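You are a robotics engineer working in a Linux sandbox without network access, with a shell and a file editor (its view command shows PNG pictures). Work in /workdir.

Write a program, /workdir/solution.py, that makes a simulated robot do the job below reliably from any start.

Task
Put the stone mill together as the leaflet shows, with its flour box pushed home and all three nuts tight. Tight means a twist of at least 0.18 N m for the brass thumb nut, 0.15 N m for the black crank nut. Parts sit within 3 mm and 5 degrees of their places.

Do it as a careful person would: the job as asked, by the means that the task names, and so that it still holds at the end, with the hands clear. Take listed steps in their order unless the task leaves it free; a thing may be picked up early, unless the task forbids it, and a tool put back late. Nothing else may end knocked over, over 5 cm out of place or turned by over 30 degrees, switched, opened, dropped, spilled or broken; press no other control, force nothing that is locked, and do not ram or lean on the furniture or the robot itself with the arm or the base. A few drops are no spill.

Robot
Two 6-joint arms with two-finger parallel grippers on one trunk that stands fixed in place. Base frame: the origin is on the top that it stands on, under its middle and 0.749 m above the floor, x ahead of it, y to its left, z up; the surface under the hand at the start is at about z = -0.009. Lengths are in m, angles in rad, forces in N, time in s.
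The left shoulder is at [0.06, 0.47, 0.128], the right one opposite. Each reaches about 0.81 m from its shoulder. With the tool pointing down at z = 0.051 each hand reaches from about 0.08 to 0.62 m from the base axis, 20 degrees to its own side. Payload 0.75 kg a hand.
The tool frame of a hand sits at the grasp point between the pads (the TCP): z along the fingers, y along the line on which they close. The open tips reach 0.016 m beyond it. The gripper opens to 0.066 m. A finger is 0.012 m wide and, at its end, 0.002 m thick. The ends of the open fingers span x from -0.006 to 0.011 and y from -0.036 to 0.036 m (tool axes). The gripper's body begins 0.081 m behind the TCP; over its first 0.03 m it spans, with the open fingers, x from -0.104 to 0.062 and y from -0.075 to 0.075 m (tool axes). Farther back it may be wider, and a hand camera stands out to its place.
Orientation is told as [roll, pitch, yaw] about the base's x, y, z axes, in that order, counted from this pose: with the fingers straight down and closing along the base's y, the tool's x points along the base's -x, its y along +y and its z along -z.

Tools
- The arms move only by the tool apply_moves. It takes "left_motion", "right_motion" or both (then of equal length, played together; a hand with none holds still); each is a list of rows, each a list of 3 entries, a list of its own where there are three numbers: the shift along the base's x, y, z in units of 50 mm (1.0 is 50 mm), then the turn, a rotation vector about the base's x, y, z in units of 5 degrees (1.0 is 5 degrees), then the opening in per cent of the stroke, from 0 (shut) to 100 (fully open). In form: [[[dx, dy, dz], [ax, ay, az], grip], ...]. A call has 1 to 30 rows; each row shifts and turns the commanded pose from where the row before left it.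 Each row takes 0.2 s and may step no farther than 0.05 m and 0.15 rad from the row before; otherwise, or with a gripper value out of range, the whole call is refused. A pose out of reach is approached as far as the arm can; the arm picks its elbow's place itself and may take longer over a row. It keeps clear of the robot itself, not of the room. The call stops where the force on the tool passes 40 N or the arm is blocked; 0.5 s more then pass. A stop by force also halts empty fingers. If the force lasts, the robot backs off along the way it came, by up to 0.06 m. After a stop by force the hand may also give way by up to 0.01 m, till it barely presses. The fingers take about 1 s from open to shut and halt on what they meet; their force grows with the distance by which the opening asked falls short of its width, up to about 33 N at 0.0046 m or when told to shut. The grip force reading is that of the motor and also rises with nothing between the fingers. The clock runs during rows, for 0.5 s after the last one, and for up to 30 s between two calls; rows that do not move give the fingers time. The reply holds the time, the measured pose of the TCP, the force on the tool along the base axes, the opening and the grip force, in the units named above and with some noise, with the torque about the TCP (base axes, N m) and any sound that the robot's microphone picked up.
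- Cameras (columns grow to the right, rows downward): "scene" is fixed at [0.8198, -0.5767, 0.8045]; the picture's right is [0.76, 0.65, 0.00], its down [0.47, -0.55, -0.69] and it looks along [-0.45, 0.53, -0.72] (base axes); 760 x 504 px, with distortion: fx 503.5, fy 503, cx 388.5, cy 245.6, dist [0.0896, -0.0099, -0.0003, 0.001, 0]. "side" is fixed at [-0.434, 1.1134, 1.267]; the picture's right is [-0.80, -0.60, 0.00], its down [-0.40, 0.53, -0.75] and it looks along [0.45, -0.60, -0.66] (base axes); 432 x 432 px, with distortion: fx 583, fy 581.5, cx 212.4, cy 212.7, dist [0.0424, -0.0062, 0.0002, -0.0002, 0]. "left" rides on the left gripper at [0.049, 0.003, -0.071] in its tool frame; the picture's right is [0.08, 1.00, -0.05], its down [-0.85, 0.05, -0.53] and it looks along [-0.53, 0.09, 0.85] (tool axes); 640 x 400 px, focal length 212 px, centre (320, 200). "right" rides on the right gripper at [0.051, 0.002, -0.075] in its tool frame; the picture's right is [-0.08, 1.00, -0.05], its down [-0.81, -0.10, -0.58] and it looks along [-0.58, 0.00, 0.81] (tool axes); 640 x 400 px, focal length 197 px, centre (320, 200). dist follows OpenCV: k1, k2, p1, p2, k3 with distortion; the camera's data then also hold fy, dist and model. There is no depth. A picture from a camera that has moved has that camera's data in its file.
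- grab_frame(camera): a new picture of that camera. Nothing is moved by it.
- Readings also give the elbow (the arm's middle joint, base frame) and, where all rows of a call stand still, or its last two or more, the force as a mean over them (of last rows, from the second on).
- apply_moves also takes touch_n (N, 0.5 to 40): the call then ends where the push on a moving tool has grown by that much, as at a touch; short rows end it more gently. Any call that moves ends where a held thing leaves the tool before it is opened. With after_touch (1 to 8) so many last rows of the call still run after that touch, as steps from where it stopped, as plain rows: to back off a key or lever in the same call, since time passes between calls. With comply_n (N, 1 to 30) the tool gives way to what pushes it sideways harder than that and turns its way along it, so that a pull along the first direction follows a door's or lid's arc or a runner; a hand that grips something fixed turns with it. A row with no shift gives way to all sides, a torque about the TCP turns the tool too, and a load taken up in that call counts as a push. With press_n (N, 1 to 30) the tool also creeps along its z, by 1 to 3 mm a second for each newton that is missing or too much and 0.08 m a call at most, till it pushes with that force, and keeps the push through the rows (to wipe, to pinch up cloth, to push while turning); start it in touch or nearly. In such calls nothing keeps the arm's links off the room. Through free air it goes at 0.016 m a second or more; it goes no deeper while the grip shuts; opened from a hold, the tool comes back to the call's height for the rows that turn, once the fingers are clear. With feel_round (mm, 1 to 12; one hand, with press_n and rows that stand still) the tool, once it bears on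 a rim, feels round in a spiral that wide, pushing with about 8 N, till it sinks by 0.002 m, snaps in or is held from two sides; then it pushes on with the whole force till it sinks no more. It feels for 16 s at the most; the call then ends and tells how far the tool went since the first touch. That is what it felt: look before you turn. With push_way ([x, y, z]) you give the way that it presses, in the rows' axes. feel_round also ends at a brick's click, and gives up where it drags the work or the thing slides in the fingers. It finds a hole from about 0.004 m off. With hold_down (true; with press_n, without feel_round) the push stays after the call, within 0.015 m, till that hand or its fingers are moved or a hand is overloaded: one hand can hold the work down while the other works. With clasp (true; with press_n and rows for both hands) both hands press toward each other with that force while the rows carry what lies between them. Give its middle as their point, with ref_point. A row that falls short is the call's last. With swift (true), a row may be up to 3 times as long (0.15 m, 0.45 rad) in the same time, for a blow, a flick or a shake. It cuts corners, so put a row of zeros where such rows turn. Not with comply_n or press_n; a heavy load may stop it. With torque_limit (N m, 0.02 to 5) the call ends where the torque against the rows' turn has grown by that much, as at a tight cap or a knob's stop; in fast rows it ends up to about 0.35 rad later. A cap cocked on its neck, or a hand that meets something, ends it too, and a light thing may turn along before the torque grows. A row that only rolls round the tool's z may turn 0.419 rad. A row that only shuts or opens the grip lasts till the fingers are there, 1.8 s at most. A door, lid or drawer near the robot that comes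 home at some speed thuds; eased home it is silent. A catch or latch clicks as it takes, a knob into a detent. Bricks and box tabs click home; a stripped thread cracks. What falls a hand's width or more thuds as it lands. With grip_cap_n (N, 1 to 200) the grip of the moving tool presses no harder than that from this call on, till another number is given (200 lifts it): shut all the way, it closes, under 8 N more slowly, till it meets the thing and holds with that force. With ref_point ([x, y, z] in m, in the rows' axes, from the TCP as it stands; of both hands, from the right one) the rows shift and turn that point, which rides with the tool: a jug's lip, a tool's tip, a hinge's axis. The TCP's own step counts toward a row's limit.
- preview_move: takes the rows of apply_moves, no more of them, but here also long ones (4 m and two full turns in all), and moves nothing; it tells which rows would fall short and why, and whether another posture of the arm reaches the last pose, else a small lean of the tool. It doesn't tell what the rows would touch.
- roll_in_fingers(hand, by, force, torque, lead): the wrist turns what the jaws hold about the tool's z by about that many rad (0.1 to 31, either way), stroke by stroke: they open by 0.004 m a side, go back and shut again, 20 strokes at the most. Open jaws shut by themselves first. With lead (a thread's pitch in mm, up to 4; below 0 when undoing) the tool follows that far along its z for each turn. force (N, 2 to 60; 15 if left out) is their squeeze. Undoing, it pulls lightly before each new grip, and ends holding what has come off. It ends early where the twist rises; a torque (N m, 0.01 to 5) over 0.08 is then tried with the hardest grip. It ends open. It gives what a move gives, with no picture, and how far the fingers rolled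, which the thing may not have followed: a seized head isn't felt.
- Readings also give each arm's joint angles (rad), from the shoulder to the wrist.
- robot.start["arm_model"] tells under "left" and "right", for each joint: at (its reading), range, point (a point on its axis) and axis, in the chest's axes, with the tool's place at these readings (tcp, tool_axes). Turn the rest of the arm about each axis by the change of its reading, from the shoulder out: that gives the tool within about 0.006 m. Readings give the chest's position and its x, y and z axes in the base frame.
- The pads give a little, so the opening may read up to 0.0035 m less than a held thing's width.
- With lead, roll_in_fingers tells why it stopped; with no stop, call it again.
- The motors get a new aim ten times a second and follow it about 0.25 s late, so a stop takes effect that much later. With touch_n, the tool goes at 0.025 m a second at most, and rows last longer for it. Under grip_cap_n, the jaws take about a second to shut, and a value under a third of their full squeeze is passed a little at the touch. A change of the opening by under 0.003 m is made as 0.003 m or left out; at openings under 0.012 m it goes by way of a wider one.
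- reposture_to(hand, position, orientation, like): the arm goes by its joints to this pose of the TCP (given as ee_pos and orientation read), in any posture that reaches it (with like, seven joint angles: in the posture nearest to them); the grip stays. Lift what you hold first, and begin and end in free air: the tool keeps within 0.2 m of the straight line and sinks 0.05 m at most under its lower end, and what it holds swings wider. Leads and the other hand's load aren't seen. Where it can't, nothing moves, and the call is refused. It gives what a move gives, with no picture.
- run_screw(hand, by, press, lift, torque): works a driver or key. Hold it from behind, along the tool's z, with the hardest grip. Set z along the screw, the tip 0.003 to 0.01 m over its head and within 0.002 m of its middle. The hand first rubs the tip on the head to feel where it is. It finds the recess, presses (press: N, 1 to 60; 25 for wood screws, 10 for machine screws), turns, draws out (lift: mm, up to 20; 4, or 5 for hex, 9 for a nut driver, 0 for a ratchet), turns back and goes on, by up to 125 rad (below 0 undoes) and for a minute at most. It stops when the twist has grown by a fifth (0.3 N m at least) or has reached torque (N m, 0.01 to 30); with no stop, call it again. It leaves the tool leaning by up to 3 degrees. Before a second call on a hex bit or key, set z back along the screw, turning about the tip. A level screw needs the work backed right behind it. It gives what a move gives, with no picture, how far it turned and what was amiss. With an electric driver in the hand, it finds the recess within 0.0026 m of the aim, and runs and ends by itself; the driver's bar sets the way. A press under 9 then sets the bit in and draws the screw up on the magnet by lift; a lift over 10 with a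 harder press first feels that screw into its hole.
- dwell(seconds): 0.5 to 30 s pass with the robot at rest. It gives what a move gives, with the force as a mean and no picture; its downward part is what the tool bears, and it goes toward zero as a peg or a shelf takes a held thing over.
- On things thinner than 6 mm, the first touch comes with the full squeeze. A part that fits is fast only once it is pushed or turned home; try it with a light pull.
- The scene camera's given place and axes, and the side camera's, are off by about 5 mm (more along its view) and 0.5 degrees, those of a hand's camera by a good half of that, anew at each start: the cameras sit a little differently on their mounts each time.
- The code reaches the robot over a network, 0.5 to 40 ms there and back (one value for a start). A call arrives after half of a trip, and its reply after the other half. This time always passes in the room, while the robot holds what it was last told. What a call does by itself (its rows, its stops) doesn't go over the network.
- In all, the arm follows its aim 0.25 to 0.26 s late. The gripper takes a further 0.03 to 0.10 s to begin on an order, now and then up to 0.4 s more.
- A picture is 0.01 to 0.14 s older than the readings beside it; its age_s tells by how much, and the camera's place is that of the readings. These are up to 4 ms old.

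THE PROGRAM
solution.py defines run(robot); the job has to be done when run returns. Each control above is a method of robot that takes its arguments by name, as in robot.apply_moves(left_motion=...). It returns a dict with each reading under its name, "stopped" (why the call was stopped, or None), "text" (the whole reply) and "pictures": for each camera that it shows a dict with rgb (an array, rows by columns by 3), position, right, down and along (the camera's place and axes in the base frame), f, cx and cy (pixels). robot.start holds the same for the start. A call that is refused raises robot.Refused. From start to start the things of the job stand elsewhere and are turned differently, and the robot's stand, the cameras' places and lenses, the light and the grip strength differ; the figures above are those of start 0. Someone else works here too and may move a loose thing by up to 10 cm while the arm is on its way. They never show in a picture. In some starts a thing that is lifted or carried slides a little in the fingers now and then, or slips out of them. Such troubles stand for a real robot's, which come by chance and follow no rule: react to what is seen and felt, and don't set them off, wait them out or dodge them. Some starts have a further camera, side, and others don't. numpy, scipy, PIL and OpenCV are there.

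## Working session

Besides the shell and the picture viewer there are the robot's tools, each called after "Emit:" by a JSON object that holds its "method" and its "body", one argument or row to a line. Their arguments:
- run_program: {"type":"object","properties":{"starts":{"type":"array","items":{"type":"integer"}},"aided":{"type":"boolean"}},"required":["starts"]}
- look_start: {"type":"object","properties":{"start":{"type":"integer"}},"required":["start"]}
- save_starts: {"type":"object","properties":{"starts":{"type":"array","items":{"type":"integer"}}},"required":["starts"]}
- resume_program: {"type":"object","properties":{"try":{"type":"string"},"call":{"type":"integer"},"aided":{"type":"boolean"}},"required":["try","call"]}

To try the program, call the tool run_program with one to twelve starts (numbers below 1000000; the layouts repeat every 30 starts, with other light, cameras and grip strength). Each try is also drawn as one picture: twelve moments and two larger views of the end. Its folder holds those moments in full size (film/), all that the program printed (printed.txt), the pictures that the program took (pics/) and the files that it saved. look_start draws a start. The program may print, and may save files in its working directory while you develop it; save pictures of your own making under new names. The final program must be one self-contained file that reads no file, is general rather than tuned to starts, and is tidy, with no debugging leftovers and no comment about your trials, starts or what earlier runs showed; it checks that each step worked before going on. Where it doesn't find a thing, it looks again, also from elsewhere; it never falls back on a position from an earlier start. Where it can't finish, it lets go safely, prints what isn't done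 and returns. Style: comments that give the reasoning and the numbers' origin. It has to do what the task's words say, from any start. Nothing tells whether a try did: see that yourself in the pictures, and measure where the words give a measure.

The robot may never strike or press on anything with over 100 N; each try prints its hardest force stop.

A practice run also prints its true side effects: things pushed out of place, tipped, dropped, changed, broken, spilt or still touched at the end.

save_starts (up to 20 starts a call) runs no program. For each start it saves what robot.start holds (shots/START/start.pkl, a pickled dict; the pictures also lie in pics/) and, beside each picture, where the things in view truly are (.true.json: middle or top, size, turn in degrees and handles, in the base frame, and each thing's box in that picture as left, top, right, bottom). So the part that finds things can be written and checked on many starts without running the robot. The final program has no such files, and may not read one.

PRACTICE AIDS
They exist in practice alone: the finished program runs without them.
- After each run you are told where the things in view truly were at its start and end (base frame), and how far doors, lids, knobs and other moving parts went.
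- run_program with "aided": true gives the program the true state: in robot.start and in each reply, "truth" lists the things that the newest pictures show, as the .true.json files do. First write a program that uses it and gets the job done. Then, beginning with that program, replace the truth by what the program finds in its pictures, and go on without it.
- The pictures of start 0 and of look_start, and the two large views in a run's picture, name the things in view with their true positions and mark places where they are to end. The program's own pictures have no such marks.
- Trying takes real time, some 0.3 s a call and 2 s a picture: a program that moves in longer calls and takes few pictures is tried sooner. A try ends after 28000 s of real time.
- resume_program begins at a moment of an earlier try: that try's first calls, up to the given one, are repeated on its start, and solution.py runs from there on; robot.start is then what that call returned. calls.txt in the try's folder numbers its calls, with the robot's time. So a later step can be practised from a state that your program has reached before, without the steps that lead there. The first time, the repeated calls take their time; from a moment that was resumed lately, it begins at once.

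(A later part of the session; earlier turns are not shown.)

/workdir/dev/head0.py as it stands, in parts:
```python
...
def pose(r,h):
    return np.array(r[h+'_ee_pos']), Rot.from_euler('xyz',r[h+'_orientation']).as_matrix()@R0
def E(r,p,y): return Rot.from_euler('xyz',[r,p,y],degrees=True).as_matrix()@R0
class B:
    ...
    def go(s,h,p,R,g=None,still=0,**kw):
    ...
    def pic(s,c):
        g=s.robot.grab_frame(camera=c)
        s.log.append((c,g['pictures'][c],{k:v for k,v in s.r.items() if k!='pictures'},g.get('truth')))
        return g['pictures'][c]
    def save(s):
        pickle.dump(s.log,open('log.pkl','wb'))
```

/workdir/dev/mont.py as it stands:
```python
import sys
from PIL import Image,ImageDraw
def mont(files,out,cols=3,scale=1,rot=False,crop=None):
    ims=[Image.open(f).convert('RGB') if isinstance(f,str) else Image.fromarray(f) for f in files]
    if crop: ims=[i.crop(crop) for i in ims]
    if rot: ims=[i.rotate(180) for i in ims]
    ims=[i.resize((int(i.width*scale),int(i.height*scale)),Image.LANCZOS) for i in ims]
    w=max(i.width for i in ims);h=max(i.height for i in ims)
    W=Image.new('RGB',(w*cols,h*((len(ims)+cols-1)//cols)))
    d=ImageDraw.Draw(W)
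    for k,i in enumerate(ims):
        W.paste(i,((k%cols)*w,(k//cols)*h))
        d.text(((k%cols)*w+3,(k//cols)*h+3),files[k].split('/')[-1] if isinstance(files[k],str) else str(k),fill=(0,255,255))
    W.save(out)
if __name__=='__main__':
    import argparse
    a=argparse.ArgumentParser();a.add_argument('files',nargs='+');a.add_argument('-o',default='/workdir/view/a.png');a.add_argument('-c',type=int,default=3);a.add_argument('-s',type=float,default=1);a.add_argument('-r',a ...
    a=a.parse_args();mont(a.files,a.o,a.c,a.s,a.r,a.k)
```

View /workdir/view/a.png

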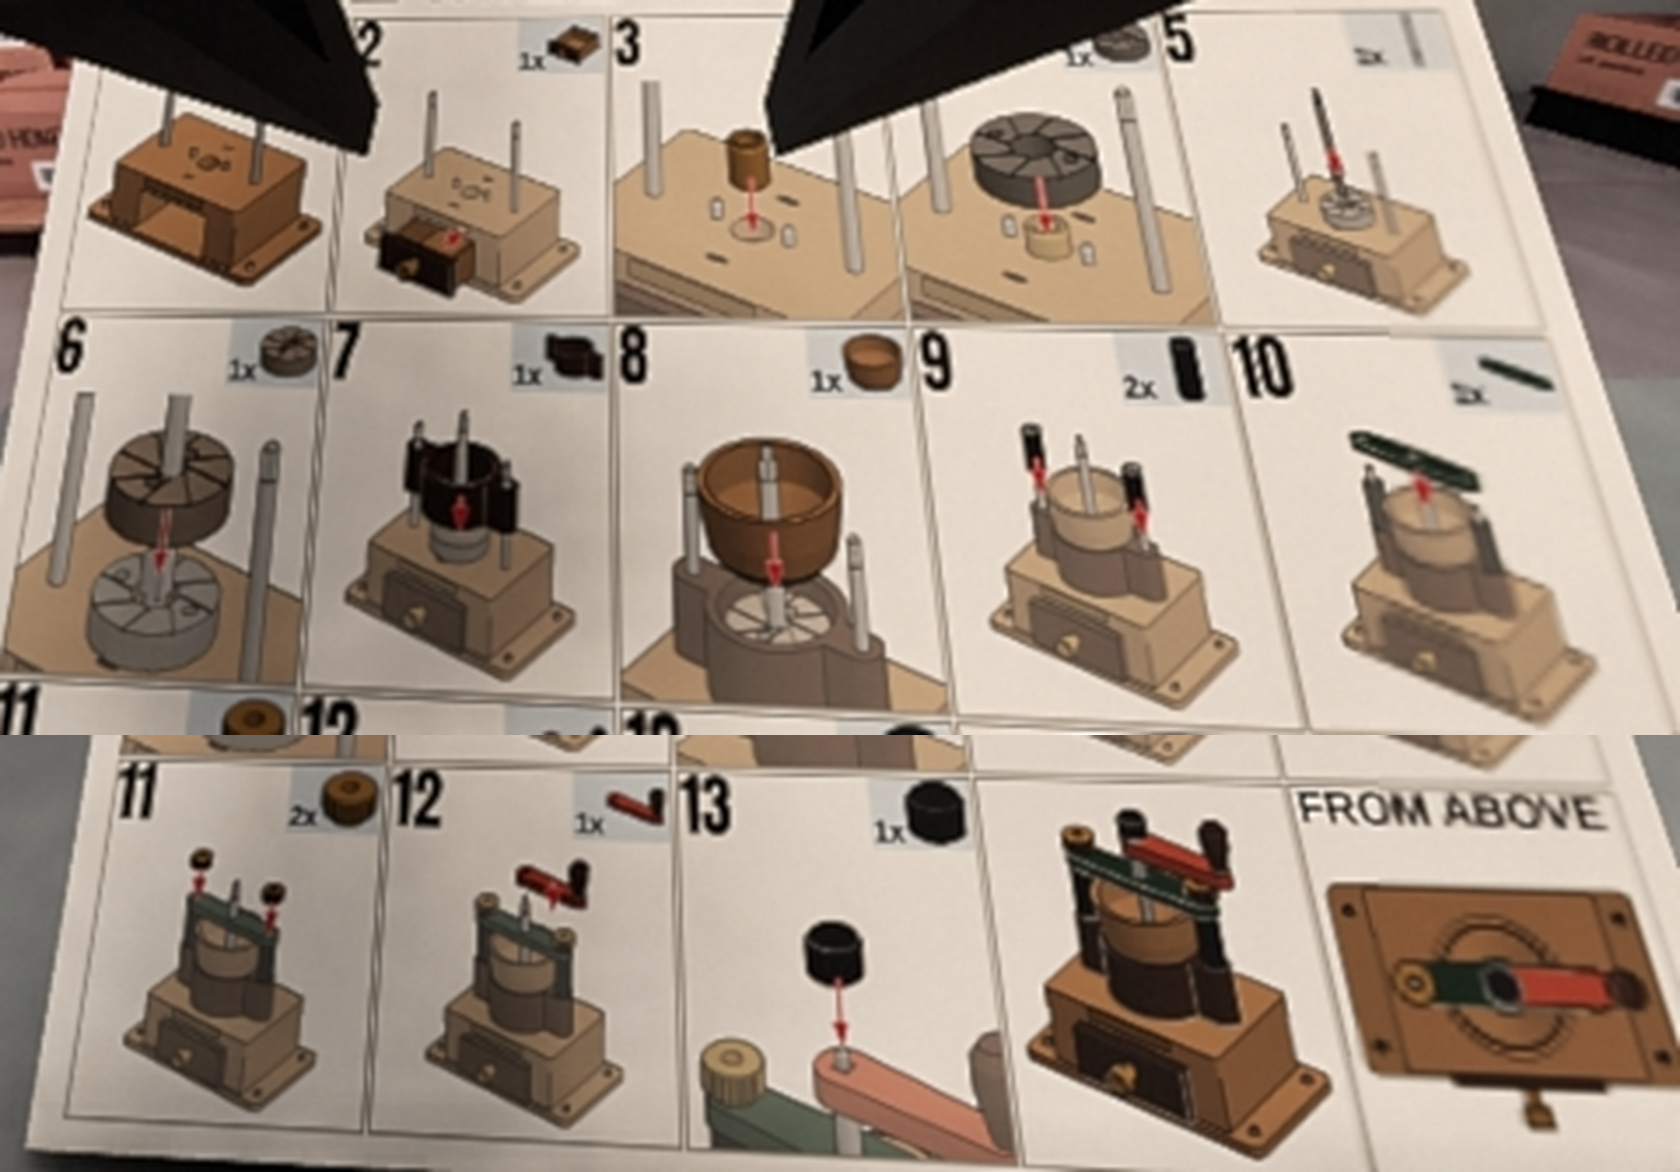

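```bash
cd /workdir; cat dev/head0.py > solution.py; cat >> solution.py <<'E'
def run(robot):
    b=B(robot)
    T=robot.start['truth']
    print(T)
    if isinstance(T,dict): T=T['things']
    b.go('left',[0.25,0.45,0.3],E(0,0,0)); b.go('right',[0.25,-0.45,0.3],E(0,0,0))
    b.pic('scene')
    for h,sy in(('left',0.47),('right',-0.47)):
        for t in T:
            c=np.array(t['centre'])
            if t['name'] in('leaflet','spindle block') or (c[1]>0)!=(sy>0): continue
            d=c[:2]-[0.06,sy]; az=np.degrees(np.arctan2(d[1],d[0])); r=np.linalg.norm(d)
            tilt=-25 if r>0.54 else 0
            if r>0.68: tilt=-45
            R=E(0,tilt,az)
            u=np.r_[d/r,0]
            top=t['foot_top_z'][1]
            p=np.r_[c[:2],top+0.03]+u*(0.03 if tilt==0 else 0.02)
            b.go(h,np.r_[p[:2],0.24],R); b.go(h,p,R); print(t['name']); b.pic(h)
            b.go(h,np.r_[p[:2],0.24],R)
        b.go(h,[0.25,sy,0.3],E(0,0,0))
    b.go('left',[0.36,0.1,0.26],E(0,-10,-30)); b.pic('left')
    b.go('left',[0.25,0.08,0.26],E(0,-10,0)); b.pic('left')
    b.go('left',[0.25,0.08,0.12],E(0,-10,0)); b.pic('left')
    b.go('left',[0.30,0.08,0.10],E(0,-10,0)); b.pic('left')
    b.go('left',[0.28,0.08,0.08],E(0,-40,0)); b.pic('left')
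    b.save()
E
```

```text
(no output)
```

Emit:
{"method": "run_program", "body": {
  "starts": [0],
  "aided": true
}}

```text
start 0: the program ran to its end; ended at 94 s after 71 calls; force stops 1, the hardest at 40 N; side effects: none; picture: runs/005_start0/film.png
truly, at the start (base frame, m): flour box middle [0.604, 0.006, 0.011], turned -133.0 degrees; brass bush middle [0.44, -0.2, 0.003], turned 37.0 degrees; grey bed stone middle [0.32, -0.365, -0.001], turned 54.0 degrees; steel spindle middle [0.475, -0.097, 0.072], turned -111.0 degrees; beige runner stone middle [0.11, -0.035, 0.001], turned 163.0 degrees; stone casing middle [0.222, 0.402, 0.014], turned 19.0 degrees; wooden hopper middle [0.337, -0.079, 0.013], turned -36.0 degrees; black pillar middle [0.466, 0.071, 0.014], turned 143.0 degrees; black pillar middle [0.232, 0.197, 0.014], turned 14.0 degrees; green bridge middle [0.319, -0.226, -0.004], turned 154.0 degrees; orange crank middle [0.531, -0.348, 0.018], turned 5.0 degrees; brass thumb nut middle [0.128, -0.279, -0.001], turned -39.0 degrees; brass thumb nut middle [0.268, 0.054, -0.001], turned -40.0 degrees; black crank nut middle [0.311, 0.251, 0.0], turned 162.0 degrees; spindle block middle [0.475, -0.097, 0.004], turned -75.0 degrees
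truly, at the end (base frame, m): flour box middle [0.604, 0.006, 0.011], turned -133.0 degrees; brass bush middle [0.44, -0.2, 0.003], turned 37.0 degrees; grey bed stone middle [0.32, -0.365, -0.001], turned 54.0 degrees; steel spindle middle [0.475, -0.097, 0.072], turned -111.0 degrees; beige runner stone middle [0.11, -0.035, 0.001], turned 163.0 degrees; stone casing middle [0.222, 0.402, 0.014], turned 19.0 degrees; wooden hopper middle [0.337, -0.079, 0.013], turned -36.0 degrees; black pillar middle [0.466, 0.071, 0.014], turned 143.0 degrees; black pillar middle [0.232, 0.197, 0.014], turned 14.0 degrees; green bridge middle [0.319, -0.226, -0.004], turned 154.0 degrees; orange crank middle [0.531, -0.348, 0.018], turned 5.0 degrees; brass thumb nut middle [0.128, -0.279, -0.001], turned -39.0 degrees; brass thumb nut middle [0.268, 0.054, -0.001], turned -40.0 degrees; black crank nut middle [0.311, 0.251, 0.0], turned 162.0 degrees; spindle block middle [0.475, -0.097, 0.004], turned -75.0 degrees; leaflet middle [0.618, 0.335, 0.116], turned -85.0 degrees
 -3.8] [-0.01  0.99  0.32] None [-13.1, -16.8, -9.8] [0.944, 0.648, 0.0, 0.567, 0.014, 1.937, -0.01]
GO [ 0.3543 -0.0545  0.065 ] err [ 3.  -3.6  0. ] [ 0.44  0.81 -0.08] None [1.8, 3.0, 4.9] [0.939, 0.6, 0.0, 1.232, 0.016, 1.314, -0.017]
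wooden hopper
GO [ 0.3543 -0.0545  0.24  ] err [ 1.2 -5.5 -6.4] [0.04 0.95 0.2 ] None [-15.2, -20.9, -10.3] [0.941, 0.621, 0.0, 0.623, 0.016, 1.906, -0.014]
GO [ 0.3408 -0.2054  0.24  ] err [  1.   -0.8 -10.8] [-0.59  1.8  -0.1 ] None [11.5, 10.9, 6.0] [0.745, 0.11, 0.0, 1.429, 0.014, 1.632, -0.009]
GO [ 0.3408 -0.2054  0.031 ] err [ 3.9 -4.2  0.8] [ 0.42  0.39 -0.26] None [1.3, 2.4, 5.9] [0.737, 0.272, 0.0, 1.899, 0.012, 0.97, -0.023]
green bridge
GO [ 0.3408 -0.2054  0.24  ] err [  6.   -3.6 -17.1] [-0.79  2.01 -0.22] None [0.1, -0.6, -7.9] [0.731, 0.12, 0.0, 1.438, 0.014, 1.62, -0.021]
GO [ 0.56   -0.3405  0.24  ] err [ 2.7 -4.1 -7.1] [0.76 0.73 0.37] None [-23.0, -5.5, -10.1] [0.239, 0.74, 0.0, 0.407, 0.017, 2.005, -0.014]
GO [ 0.56   -0.3405  0.074 ] err [ 3.4 -4.3 -3. ] [ 0.84  0.63 -0.32] None [7.1, 1.9, 4.3] [0.237, 0.641, 0.0, 1.14, 0.017, 1.37, -0.014]
orange crank
GO [ 0.56   -0.3405  0.24  ] err [ 4.6 -3.5 -6.4] [ 0.82  0.51 -0.14] None [-19.3, -5.4, -8.2] [0.239, 0.77, 0.0, 0.349, 0.017, 2.028, -0.007]
GO [ 0.1381 -0.2507  0.24  ] err [ 8.1 -2.3 -2.6] [-0.07  1.   -0.39] None [4.8, 9.6, 5.5] [1.18, -0.408, 0.0, 1.946, 0.016, 1.613, -0.042]
GO [ 0.1381 -0.2507  0.036 ] err [ 3.9 -5.4  5.1] [ 0.65  0.62 -0.38] None [1.3, 1.6, 6.8] [1.192, -0.202, 0.0, 2.473, 0.019, 0.866, -0.044]
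brass thumb nut
GO [ 0.1381 -0.2507  0.24  ] err [ 3.8 -6.8 -9.3] [-0.66  1.39 -0.11] None [-1.0, 1.0, -6.9] [1.187, -0.421, 0.0, 1.977, 0.017, 1.606, -0.04]
GO [ 0.25 -0.47  0.3 ] err [ 0.2 -4.2  0.2] [0.8  0.23 0.28] None [-6.1, 0.7, -10.7] [-0.037, -0.52, 0.0, 1.815, 0.014, 1.852, -0.038]
GO [0.36 0.1  0.26] err [-41.8  54.7  23.1] [1.88 3.32 4.52] None [-9.1, 12.5, -9.5] [0.909, 0.12, 0.0, 1.239, -0.051, 1.686, 0.456]
GO [0.25 0.08 0.26] err [-37.6  46.6  22.5] [1.26 3.22 3.7 ] None [6.3, -14.4, 6.3] [1.216, 0.063, 0.0, 1.318, -0.12, 1.751, 1.257]
GO [0.25 0.08 0.12] err [-41.2  54.2  35.1] [0.18 3.13 3.94] None [1.7, -4.9, 5.1] [1.216, 0.035, 0.0, 1.78, -0.12, 1.3, 1.316]
GO [0.3  0.08 0.1 ] err [-43.9  55.9  27.7] [0.8  3.21 4.09] None [-6.9, 12.5, -2.4] [1.1, 0.12, 0.0, 1.765, -0.12, 1.227, 1.208]
GO [0.28 0.08 0.08] err [-40.8  51.9  27.8] [-1.32  3.57  3.89] None [1.3, -9.4, 2.8] [1.396, 0.101, 0.0, 2.0, -0.733, 1.075, 1.843]
```

```bash
cd /workdir; ls runs/*5_start0/pics/*.png
```

```text
runs/005_start0/pics/000_left.png
runs/005_start0/pics/000_right.png
runs/005_start0/pics/000_scene.png
runs/005_start0/pics/000_side.png
runs/005_start0/pics/003_scene.png
runs/005_start0/pics/007_left.png
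runs/005_start0/pics/012_left.png
runs/005_start0/pics/017_left.png
runs/005_start0/pics/022_left.png
runs/005_start0/pics/027_left.png
runs/005_start0/pics/032_left.png
runs/005_start0/pics/038_right.png
runs/005_start0/pics/043_right.png
runs/005_start0/pics/047_right.png
runs/005_start0/pics/052_right.png
runs/005_start0/pics/057_right.png
runs/005_start0/pics/062_right.png
runs/005_start0/pics/067_right.png
runs/005_start0/pics/072_right.png
runs/005_start0/pics/077_left.png
runs/005_start0/pics/079_left.png
runs/005_start0/pics/082_left.png
runs/005_start0/pics/084_left.png
runs/005_start0/pics/086_left.png
```

```bash
cd /workdir; sed -n 2,30p runs/005_start0/printed.txt | cut -c1-330; python3 dev/mont.py -r -c 5 -s 1.6 -k 200 0 440 230 $(ls runs/005_start0/pics/*t.png | sed -n 3,16p);python3 dev/mont.py -r -c 2 -s 1.4 -o view/b.png $(ls runs/005_start0/pics/*t.png | tail -4)
```

```text
GO [0.25 0.45 0.3 ] err [4.7 2.2 7. ] [-0.92  0.29 -0.11] None [9.9, -0.6, 8.6] [0.073, -0.497, 0.0, 1.775, 0.017, 1.868, 0.075]
GO [ 0.25 -0.45  0.3 ] err [ 4.1 -4.1  0.9] [0.57 0.12 0.11] None [9.6, 1.4, 6.4] [0.072, -0.508, 0.0, 1.803, 0.01, 1.848, 0.07]
GO [ 0.6192 -0.007   0.24  ] err [-40.4  50.9   8. ] [0.95 4.94 3.46] None [-3.8, 2.7, 1.0] [0.686, 0.892, 0.0, 0.232, 0.003, 1.311, 0.058]
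GO [ 0.6192 -0.007   0.062 ] err [-43.   52.5  10.8] [1.27 5.35 3.13] None [4.0, -3.9, 4.8] [0.686, 0.763, 0.0, 1.073, 0.012, 0.607, 0.044]
flour box
GO [ 0.6192 -0.007   0.24  ] err [-40.   51.1   4.7] [1.2  5.26 3.07] None [-6.7, 5.4, -1.0] [0.684, 0.895, 0.0, 0.232, 0.01, 1.311, 0.049]
GO [0.2497 0.3904 0.24  ] err [-36.5  48.4   8.6] [1.71 3.7  3.97] None [8.2, -2.4, 6.3] [0.216, -0.623, 0.0, 2.056, -0.012, 1.78, -0.115]
GO [0.2497 0.3904 0.066 ] err [-41.1  51.9  14.5] [1.88 3.33 3.84] None [0.9, -1.9, 6.5] [0.209, -0.541, 0.0, 2.583, -0.021, 1.164, -0.113]
stone casing
GO [0.2497 0.3904 0.24  ] err [-42.7  50.5   6. ] [2.25 4.17 4.06] None [-4.7, 1.7, -8.8] [0.222, -0.641, 0.0, 2.075, -0.019, 1.787, -0.11]
GO [0.4803 0.057  0.24  ] err [-44.2  56.    1.9] [2.65 4.74 4.12] None [-14.1, 14.2, -7.7] [0.759, 0.33, 0.0, 1.115, 0.002, 1.353, 0.058]
GO [0.4803 0.057  0.066 ] err [-43.6  54.6  22.9] [1.81 3.8  3.99] stopped in row 5 (left hand): the force on the tool passed its limit at 40 N (the readings are from after the stop); the commanded pose is now the measured one [-8.7, 7.6, -1.6] [0.761, 0.387, 0.0, 1.552, 0.002, 0.838, 0.056]
black pillar
GO [0.4803 0.057  0.24  ] err [-42.5  48.6  16.7] [2.28 4.31 3.88] None [-8.8, 7.3, -10.3] [0.768, 0.358, 0.0, 1.026, -0.002, 1.403, 0.063]
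GO [0.248  0.1716 0.24  ] err [-34.8  49.3  26.6] [3.73 1.45 4.35] None [6.0, -11.5, 6.1] [1.025, -0.169, 0.0, 1.634, -0.009, 1.747, 0.089]
GO [0.248  0.1716 0.066 ] err [-37.8  52.1  35.8] [2.91 1.02 4.14] None [1.9, -2.3, 6.9] [1.028, -0.099, 0.0, 2.122, -0.009, 1.171, 0.096]
black pillar
GO [0.248  0.1716 0.24  ] err [-39.3  49.4  19.9] [4.19 1.89 4.24] None [-3.7, 2.6, -9.0] [1.037, -0.173, 0.0, 1.66, -0.007, 1.735, 0.101]
GO [0.2814 0.0272 0.24  ] err [-40.   56.2  27.2] [3.6  1.19 4.4 ] None [-7.9, 18.3, -12.6] [1.134, 0.312, 0.0, 1.019, -0.005, 1.876, 0.103]
GO [0.2814 0.0272 0.036 ] err [-39.   55.2  35.2] [3.04 0.88 4.29] None [1.2, -4.5, 5.8] [1.133, 0.367, 0.0, 1.602, -0.007, 1.229, 0.103]
brass thumb nut
GO [0.2814 0.0272 0.24  ] err [-42.4  50.1  23.3] [3.65 1.08 4.22] None [-8.1, 18.6, -12.6] [1.147, 0.33, 0.0, 1.005, -0.007, 1.873, 0.11]
GO [0.3336 0.2313 0.24  ] err [-36.6  49.1  24.2] [3.03 3.07 3.67] None [10.5, -9.1, 7.5] [0.679, -0.131, 0.0, 1.6, -0.005, 1.747, 0.024]
GO [0.3336 0.2313 0.04  ] err [-38.9  51.4  35.3] [2.17 1.85 4.02] None [2.5, -2.0, 6.0] [0.679, -0.023, 0.0, 2.133, -0.009, 1.08, 0.035]
black crank nut
GO [0.3336 0.2313 0.24  ] err [-41.5  52.   18.7] [3.56 3.31 4.18] None [0.3, 1.0, -8.7] [0.684, -0.143, 0.0, 1.634, -0.009, 1.738, 0.038]
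GO [0.25 0.47 0.3 ] err [-37.3  51.4  26.3] [-0.01  4.18  3.49] None [1.3, 0.5, -8.3] [-0.302, -0.543, 0.0, 1.738, -0.021, 2.018, -0.25]
GO [ 0.4645 -0.1826  0.24  ] err [ 6.3 -8.  -3. ] [ 0.36  0.88 -0.62] None [-20.0, -14.4, -12.7] [0.592, 0.571, 0.0, 0.702, 0.014, 1.88, -0.012]
GO [ 0.4645 -0.1826  0.046 ] err [ 2.7 -6.1  1.4] [0.65 0.46 0.01] None [2.9, 1.5, 5.5] [0.599, 0.572, 0.0, 1.342, 0.014, 1.229, -0.024]
```

View /workdir/view/a.png

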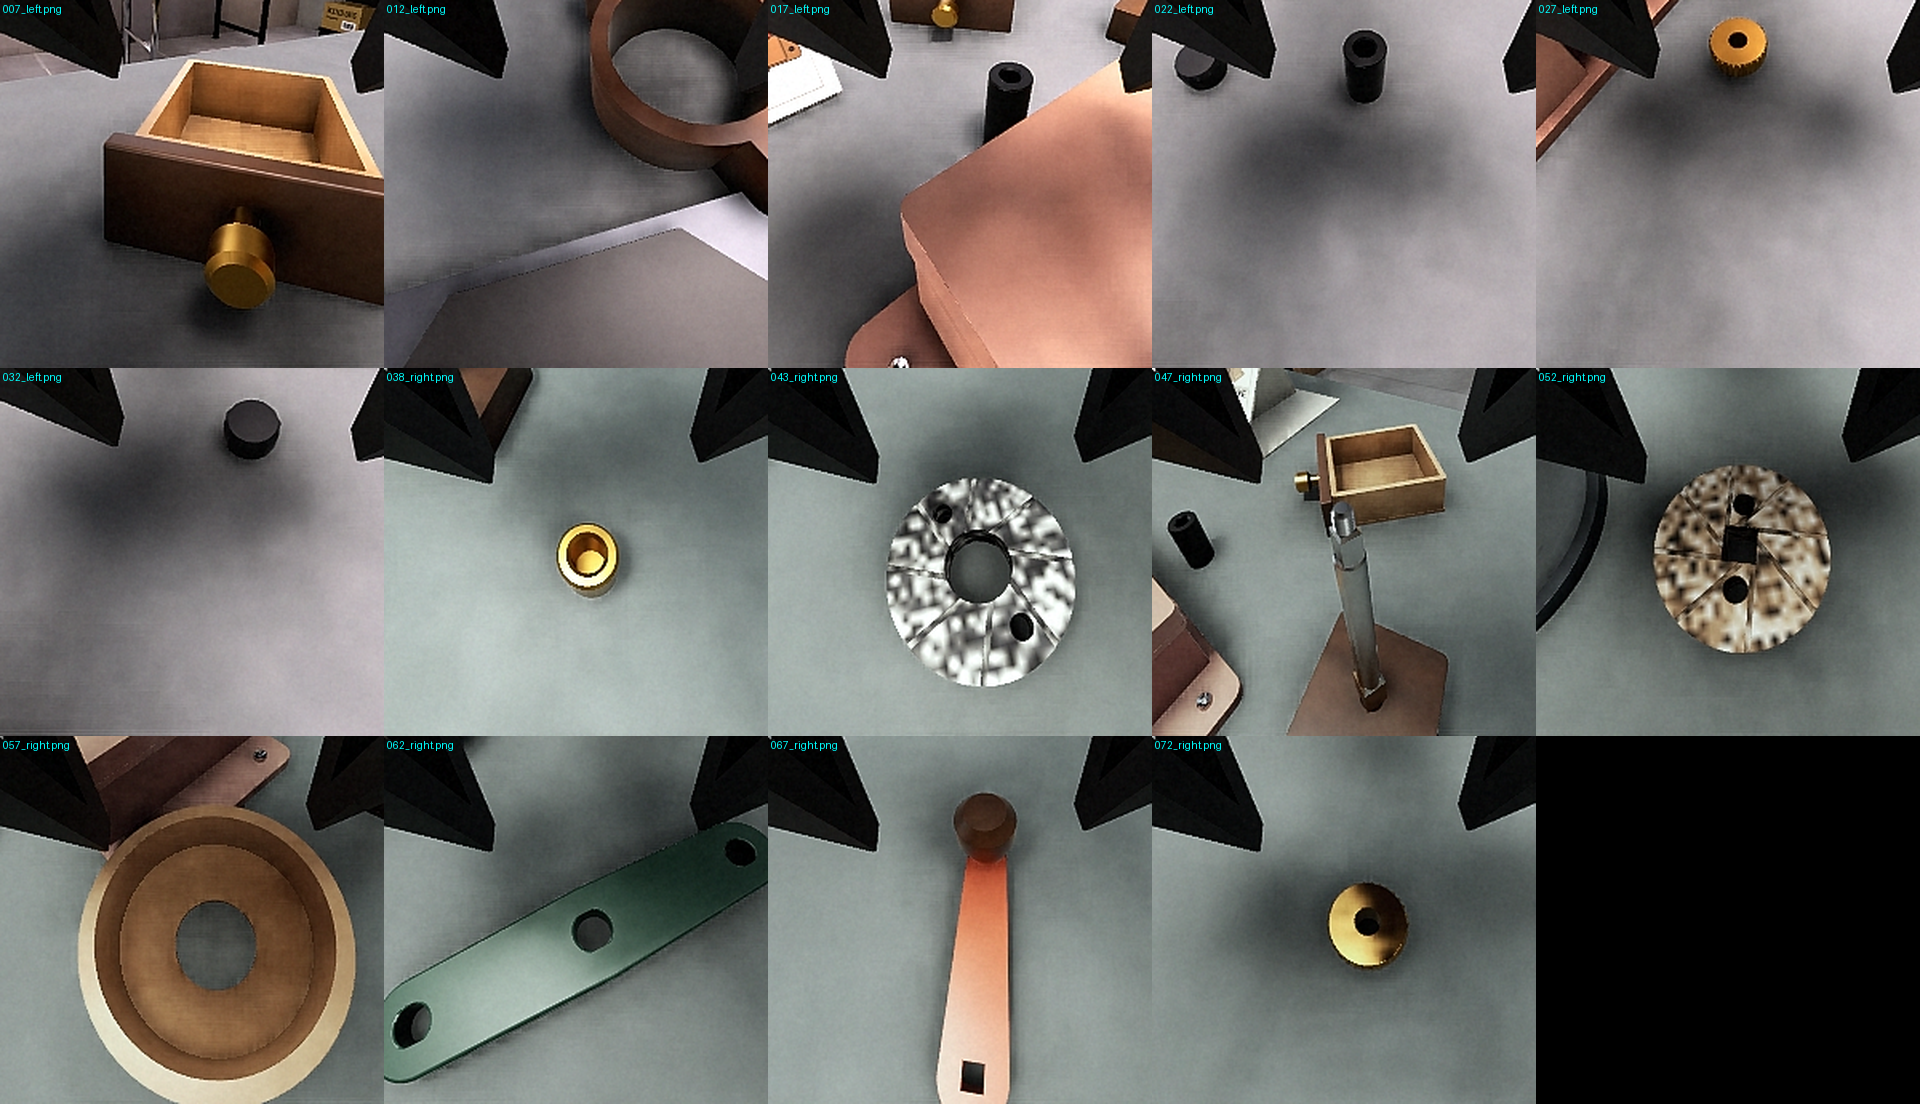

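View /workdir/view/b.png

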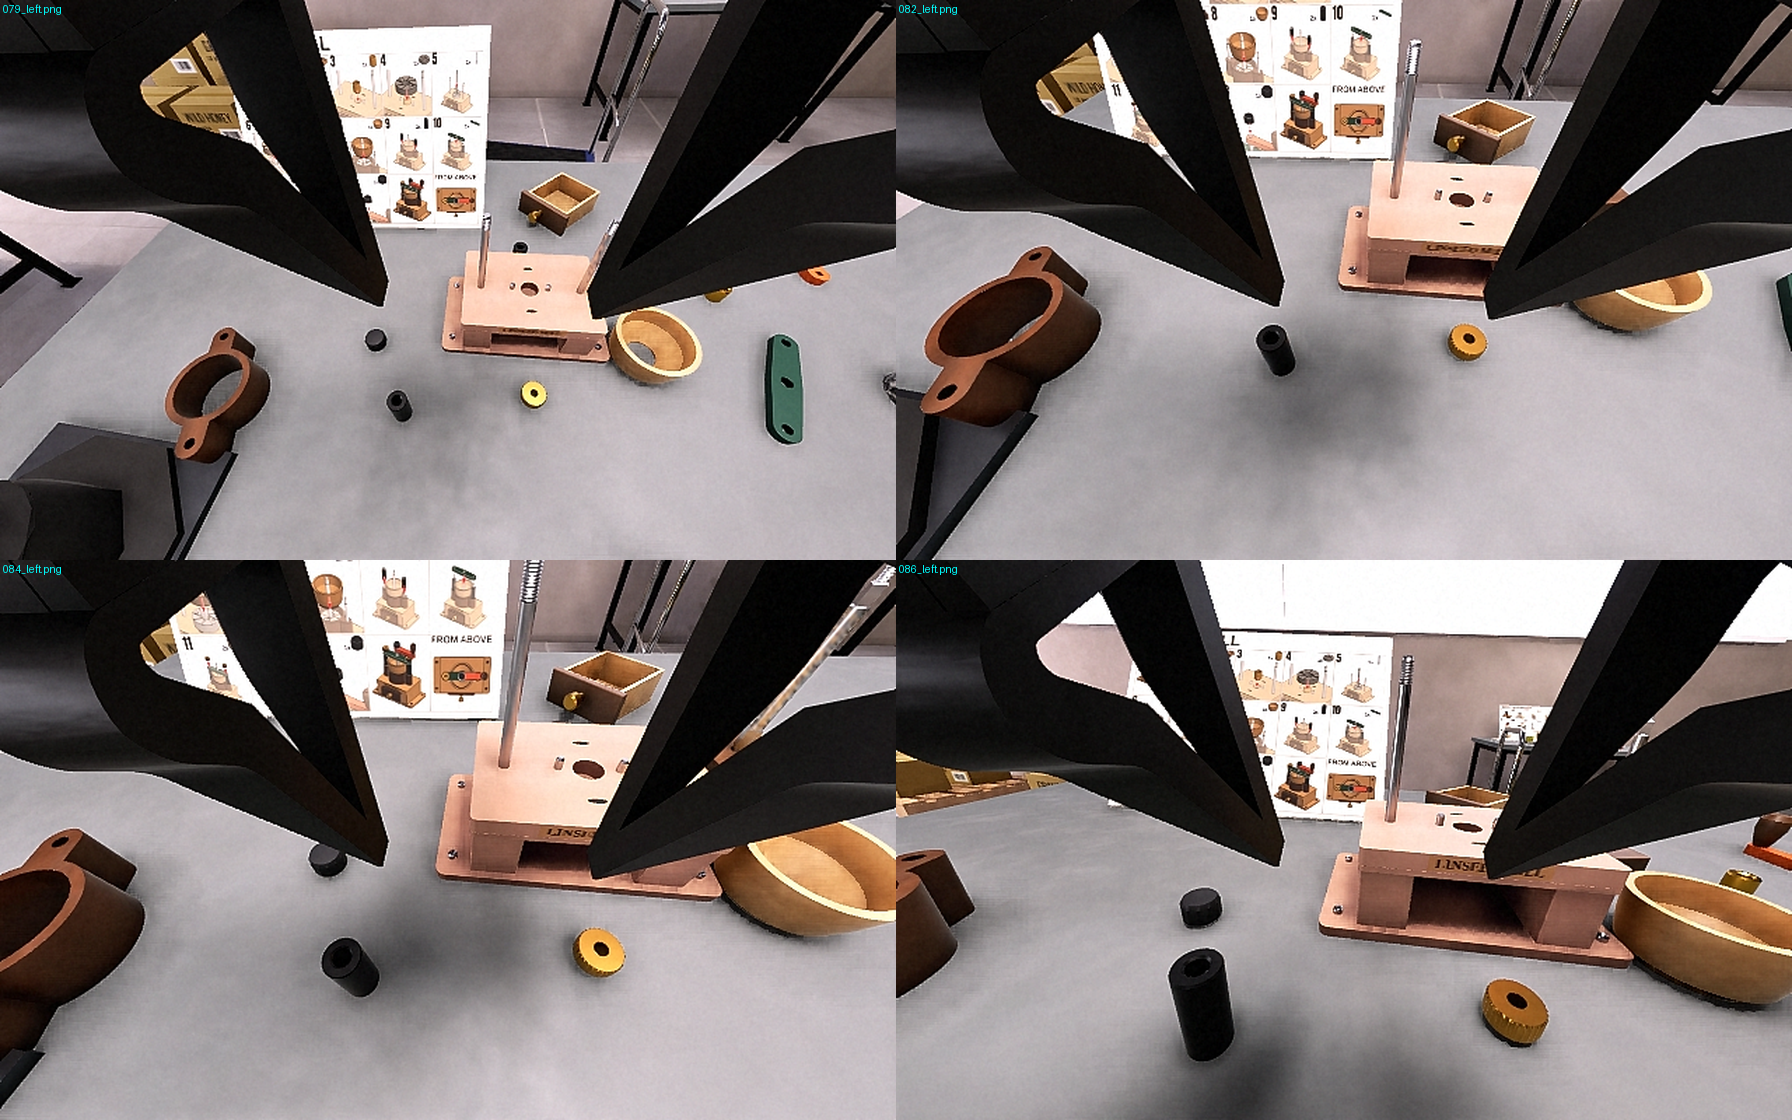

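```bash
cd /workdir; cat > dev/kin.py <<'E'
import numpy as np
from scipy.spatial.transform import Rotation as Rot
R0=np.diag([-1.,1,-1])
def rx(a): c,s=np.cos(a),np.sin(a); return np.array([[1,0,0],[0,c,-s],[0,s,c]])
def ry(a): c,s=np.cos(a),np.sin(a); return np.array([[c,0,s],[0,1,0],[-s,0,c]])
def rz(a): c,s=np.cos(a),np.sin(a); return np.array([[c,-s,0],[s,c,0],[0,0,1]])
UP=np.array([0.05955,0,0.3]);FORE=0.3;HAND=0.1997
def fk(h,q):
    m=-1 if h=='left' else 1
    p=np.array([0.06,-0.47*m,0.128])
    R=rz(m*q[0])@ry(q[1]); p=p+R@UP
    R=R@ry(q[2]); p=p+R[:,2]*FORE
    R=R@rz(m*q[3])@ry(q[4])@rz(m*q[5]); p=p+R[:,2]*HAND
    return p,R
def ik(h,p,R):
    m=-1 if h=='left' else 1
    w=p-R[:,2]*HAND-[0.06,-0.47*m,0.128]
    a=np.arctan2(w[1],w[0]); r=np.hypot(w[0],w[1]); d=np.linalg.norm(w)
    L=np.linalg.norm(UP); o=np.arctan2(UP[0],UP[2])
    c=(d*d-L*L-FORE**2)/(2*L*FORE)
    if abs(c)>1: return None
    e=np.arccos(c)
    q1=np.arctan2(r,w[2])-np.arctan2(FORE*np.sin(e),L+FORE*c)-o; q2=e+o
    M=(rz(a)@ry(q1+q2)).T@R
    return np.array([m*a,q1,q2,m*np.arctan2(M[1,2],M[0,2]),np.arccos(M[2,2]),m*np.arctan2(M[2,1],-M[2,0])])
E
python3 - <<'E'
import sys;sys.path.insert(0,'dev')
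from kin import *
import pickle
np.set_printoptions(precision=2,suppress=True,linewidth=200)
for f in('004_start2','005_start0'):
  for c,p,r,t in pickle.load(open(f'runs/{f}/log.pkl','rb'))[::2]:
    if c=='scene':continue
    q=np.delete(r[c+'_joint angles'],2)
    P,R=fk(c,q); Rr=Rot.from_euler('xyz',r[c+'_orientation']).as_matrix()@R0
    C=np.c_[p['right'],p['down'],p['along']]
    print(c,(P-r[c+'_ee_pos'])*1000,Rot.from_matrix(R@Rr.T).as_rotvec()*1000,(ik(c,np.array(r[c+'_ee_pos']),Rr)-q)*1000,Rr.T@(p['position']-r[c+'_ee_pos'])*1000,Rot.from_matrix(Rr.T@C).as_rotvec()*1000)
E
python3 dev/mont.py -c 4 -s 0.62 $(for i in 6 7 8 9 10 11 12 13 14 15 16 17 18 19 20 21 22 23 24 25 26 27 28 29; do echo shots/$i/pics/000_scene.png; done)
```

```text
left [-0.22 -0.08  0.43] [1.23 0.51 0.36] [-0.86  0.06  1.55  1.28 -2.78 -0.63] [ 53.11  -5.63 -73.38] [-554.21 -460.82 1508.04]
left [-0.26  0.16 -0.09] [ 0.86  0.86 -0.55] [-0.03  0.71 -1.16 -0.21 -0.49  0.83] [ 53.54  -5.82 -73.3 ] [-553.09 -463.41 1508.29]
left [0.57 0.25 0.26] [ 1.09 -0.73 -0.22] [ 0.68 -0.99  1.93  0.78 -0.47  0.97] [ 53.59  -5.12 -73.2 ] [-554.24 -462.02 1507.51]
left [-0.35 -0.2  -0.54] [ 0.3  -0.18 -1.65] [-0.65  0.48 -2.65  0.64  2.3  -0.19] [ 53.78  -5.79 -73.22] [-554.23 -463.03 1509.04]
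left [-0.26 -0.1  -0.4 ] [ 0.83  1.35 -1.05] [-0.38 -0.47 -0.35 -0.77 -0.44  1.49] [ 53.78  -5.26 -73.37] [-553.8  -463.17 1507.77]
left [-0.56 -0.33 -0.44] [ 1.16  0.19 -0.94] [-1.59 -0.26 -1.12  1.35 -0.13 -1.38] [ 53.72  -5.99 -73.02] [-554.44 -462.43 1508.15]
left [-0.07  0.13 -0.11] [ 1.33 -0.26 -0.64] [-0.99  0.14 -0.52  1.46  0.34 -1.02] [ 48.09   3.01 -71.26] [-491.59 -378.58 1455.82]
left [ 0.49 -0.3   0.11] [-1.01  0.37  0.66] [ 1.47 -1.    1.56 -0.87  0.13  1.19] [ 47.97   3.24 -71.57] [-490.82 -379.11 1454.93]
left [ 0.08 -0.13  0.49] [-0.19 -0.95 -1.23] [-0.5   1.01  0.74  0.55 -0.88  0.46] [ 48.27   3.09 -71.5 ] [-491.14 -378.72 1456.15]
right [-0.03 -0.02 -0.07] [0.22 1.06 1.09] [ 0.37 -0.57  0.46 -0.71 -0.84  1.89] [ 51.48   3.18 -74.06] [-513.22 -471.86 1608.28]
right [-0.57  0.31 -0.01] [-0.06  0.74  2.16] [-0.99 -0.82  1.35 -0.8  -0.71  1.5 ] [ 51.55   3.19 -73.97] [-512.05 -472.29 1608.14]
right [-0.46  0.25  0.04] [ 0.45 -0.65  2.22] [-1.33  0.96 -1.35  0.11  1.16  0.84] [ 51.45   3.22 -74.27] [-513.28 -472.94 1607.83]
right [-0.19 -0.53 -0.24] [-1.64  0.93  1.69] [ 0.34 -0.06 -0.99 -0.34 -0.86  2.24] [ 51.98   2.91 -74.13] [-512.43 -473.1  1607.66]
left [-0.22  0.32 -0.55] [1.9  3.69 0.84] [ 1.24 -0.57 -0.9  -2.82 -1.6   0.06] [ 48.32   3.27 -71.79] [-490.17 -377.84 1454.99]
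left [-0.65 -0.3  -0.03] [-1.17  2.54 -0.81] [-0.4   0.11 -0.03 -2.98 -0.04  1.34] [ 47.81   3.31 -71.64] [-490.04 -378.72 1454.88]
```

View /workdir/view/a.png

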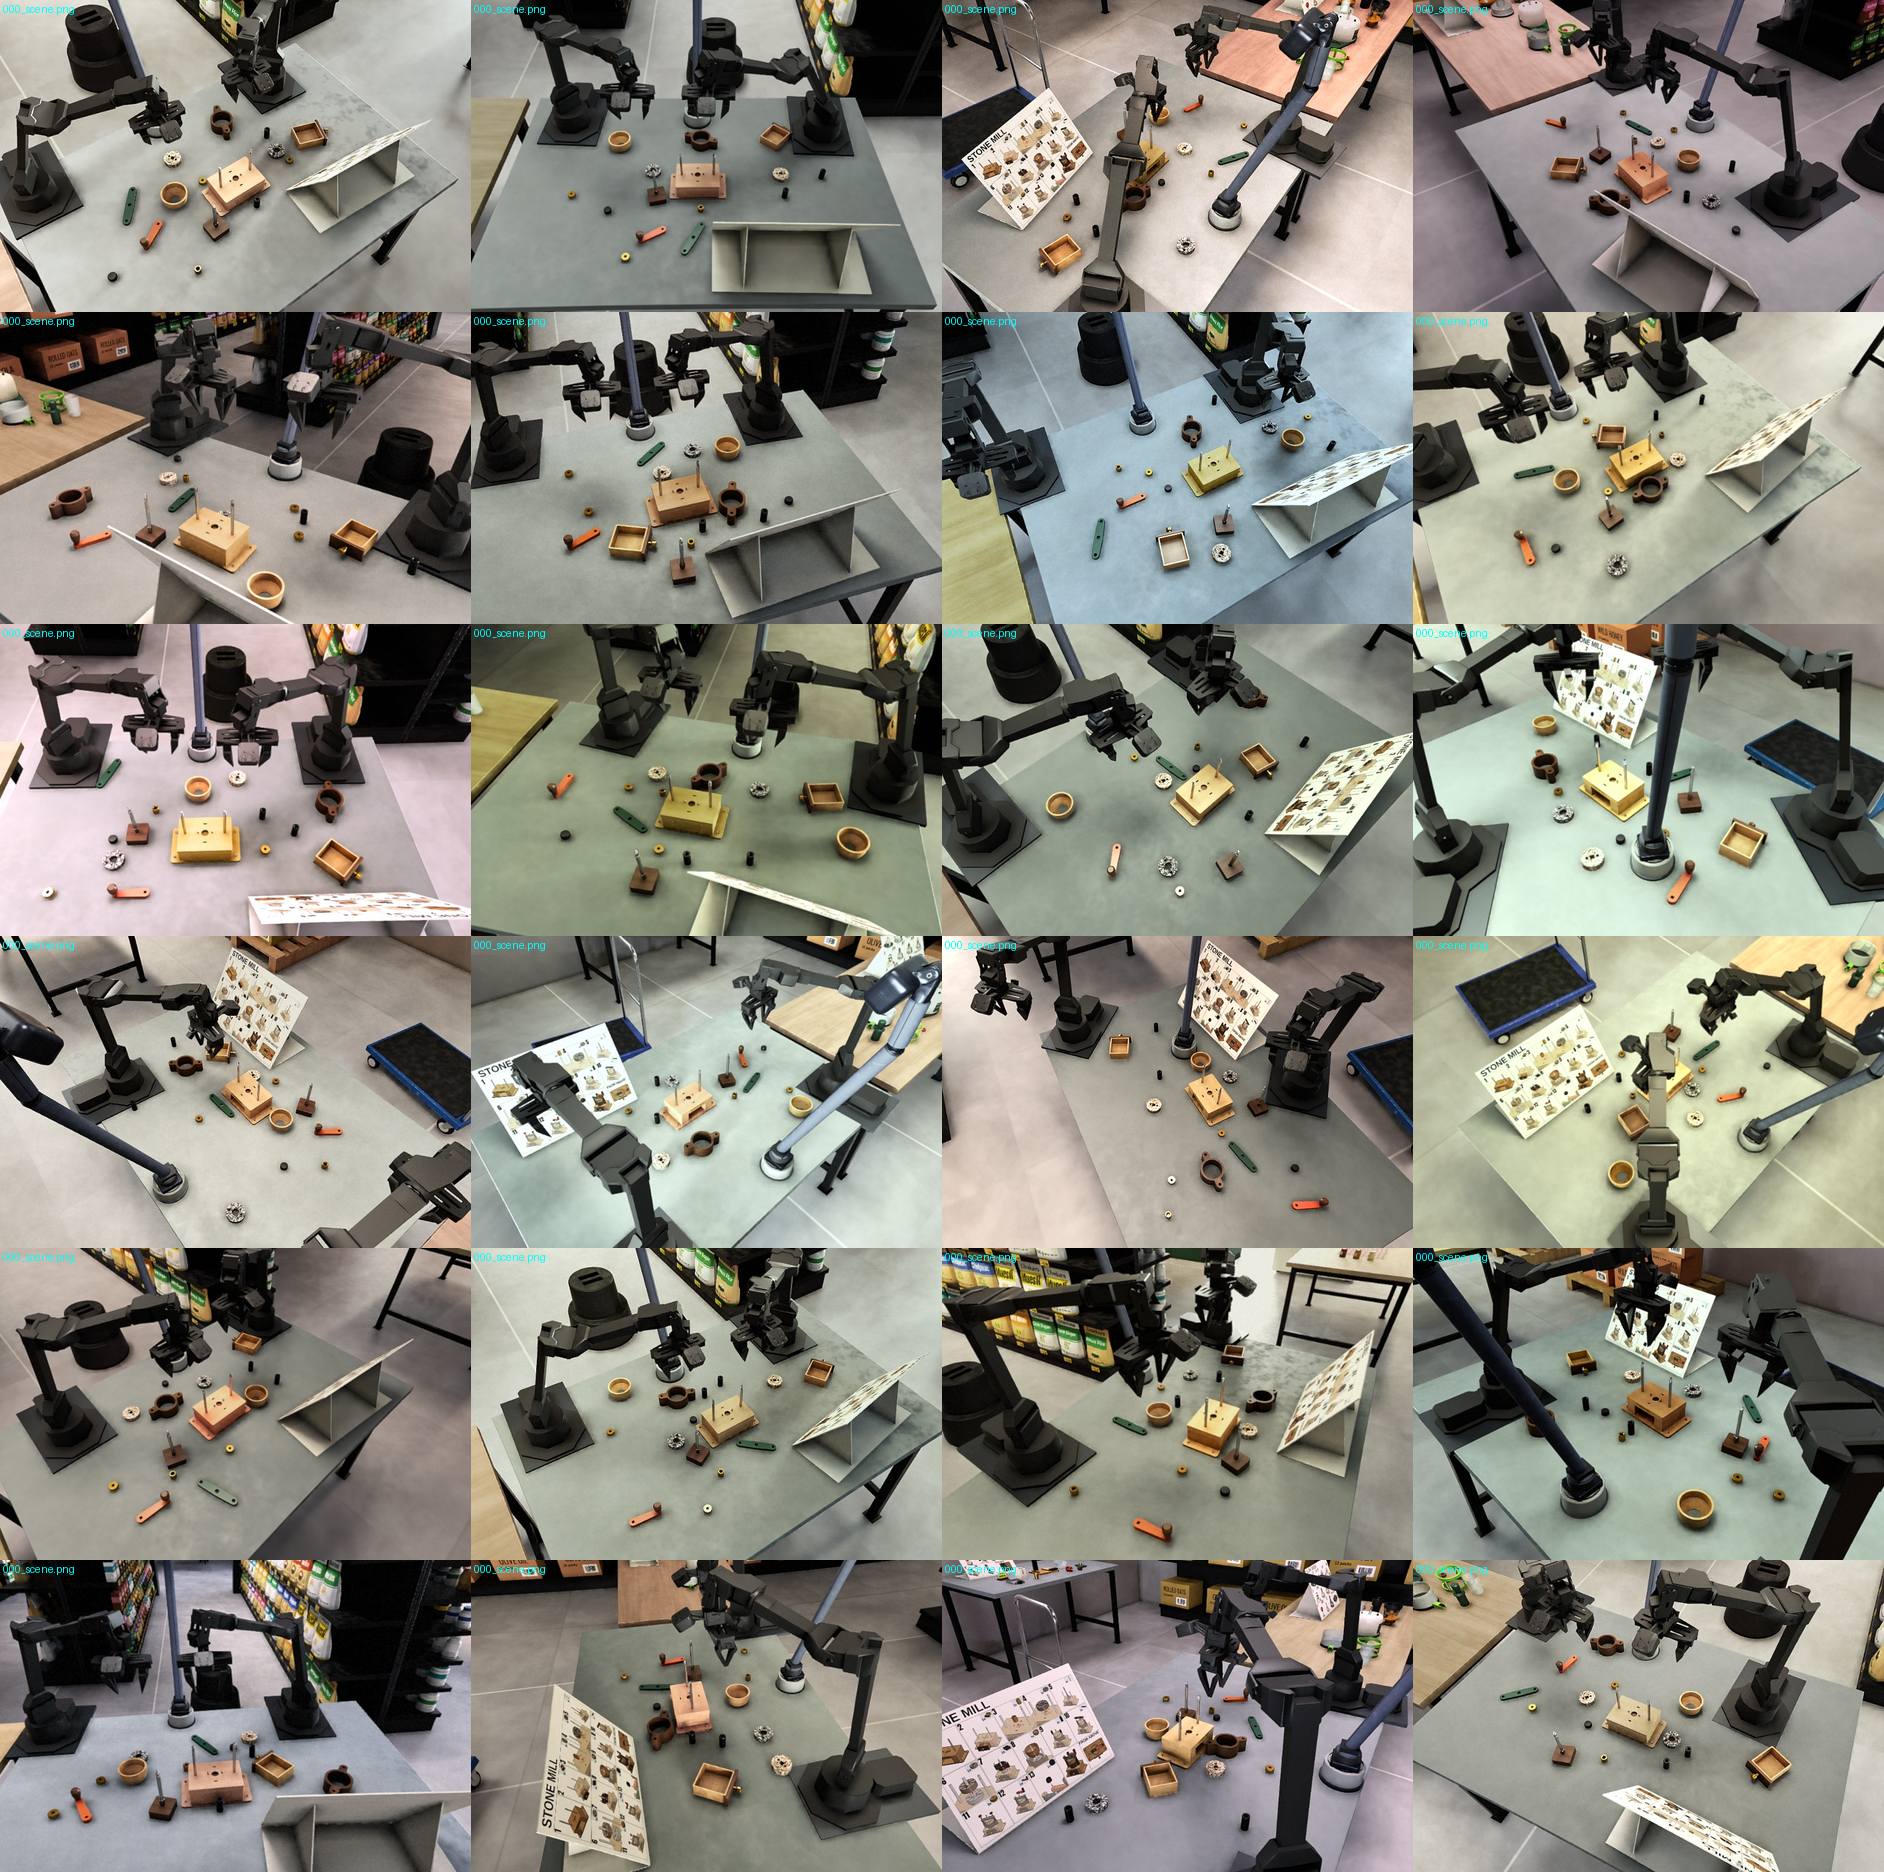

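```bash
cd /workdir; cat dev/kin.py dev/head0.py > solution.py; cat >> solution.py <<'E'
def run(robot):
    b=B(robot)
    t0=time.time()
    b.go('left',[0.25,0.45,0.3],E(0,0,0)); b.go('right',[0.25,-0.45,0.3],E(0,0,0))
    b.pic('scene')
    M=np.array([0.37,0.05,0])
    cm=[]
    for h,sy in(('left',0.47),('right',-0.47)):
        d=M[:2]-[0.06,sy]; az=np.degrees(np.arctan2(d[1],d[0])); u=np.r_[d/np.linalg.norm(d),0]
        p=M+[0,0,0.235]; R=E(0,-25,az*0.7)
        b.go(h,p,R)
        q0=ik(h,p,R)
        if h=='left':
          for i,k in enumerate(list(range(0,8))+list(range(8,-8,-1))+list(range(-8,9))):
            q=q0+k*0.004*np.array([1,1,-1,1,1,1])
            r=b.go(h,*fk(h,q))
            qm=ik(h,*pose(r,h))
            print('STEP',k,np.round((qm-q0)*1000,1),np.round((qm-q)*1000,1))
            if i%2==0: b.pic(h); cm.append(q)
        rng=np.random.default_rng(1)
        n=0
        while n<14:
            p=M+[rng.uniform(-0.16,0.04),rng.uniform(-0.05,0.2)*np.sign(sy),rng.uniform(0.225,0.28)]
            R=rz(np.radians(az))@ry(-np.radians(rng.uniform(-20,25)))@rx(np.radians(rng.uniform(-15,15)))@rz(np.radians(rng.uniform(-90,90)))@R0
            c=R.T@(M-p)-[0.05,0,-0.07]
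            if ik(h,p,R) is None or ik(h,p,R)[2]<0.5 or abs(c[1]/c[2])>0.6 or not -0.4<c[0]/c[2]<-0.05: continue
            n+=1
            b.go(h,p,R); b.pic(h); cm.append(ik(h,p,R))
        b.go(h,[0.25,sy,0.3],E(0,0,0))
    # the hands look at each other
    b.go('left',[0.30,0.04,0.26],E(0,0,0)); b.go('right',[0.30,-0.14,0.33],E(0,-65,90))
    for yaw in (0,-45,-90,-135,-180):
        b.go('left',[0.30,0.04,0.26],E(0,0,yaw)); b.pic('right')
    for yaw in (-180,-90,0):
        b.go('left',[0.30,0.04,0.26],E(0,0,yaw),g=0,still=4); b.pic('right')
    b.save(); pickle.dump(cm,open('cm.pkl','wb'))
    print('real',time.time()-t0,t0)
E
```

```text
(no output)
```

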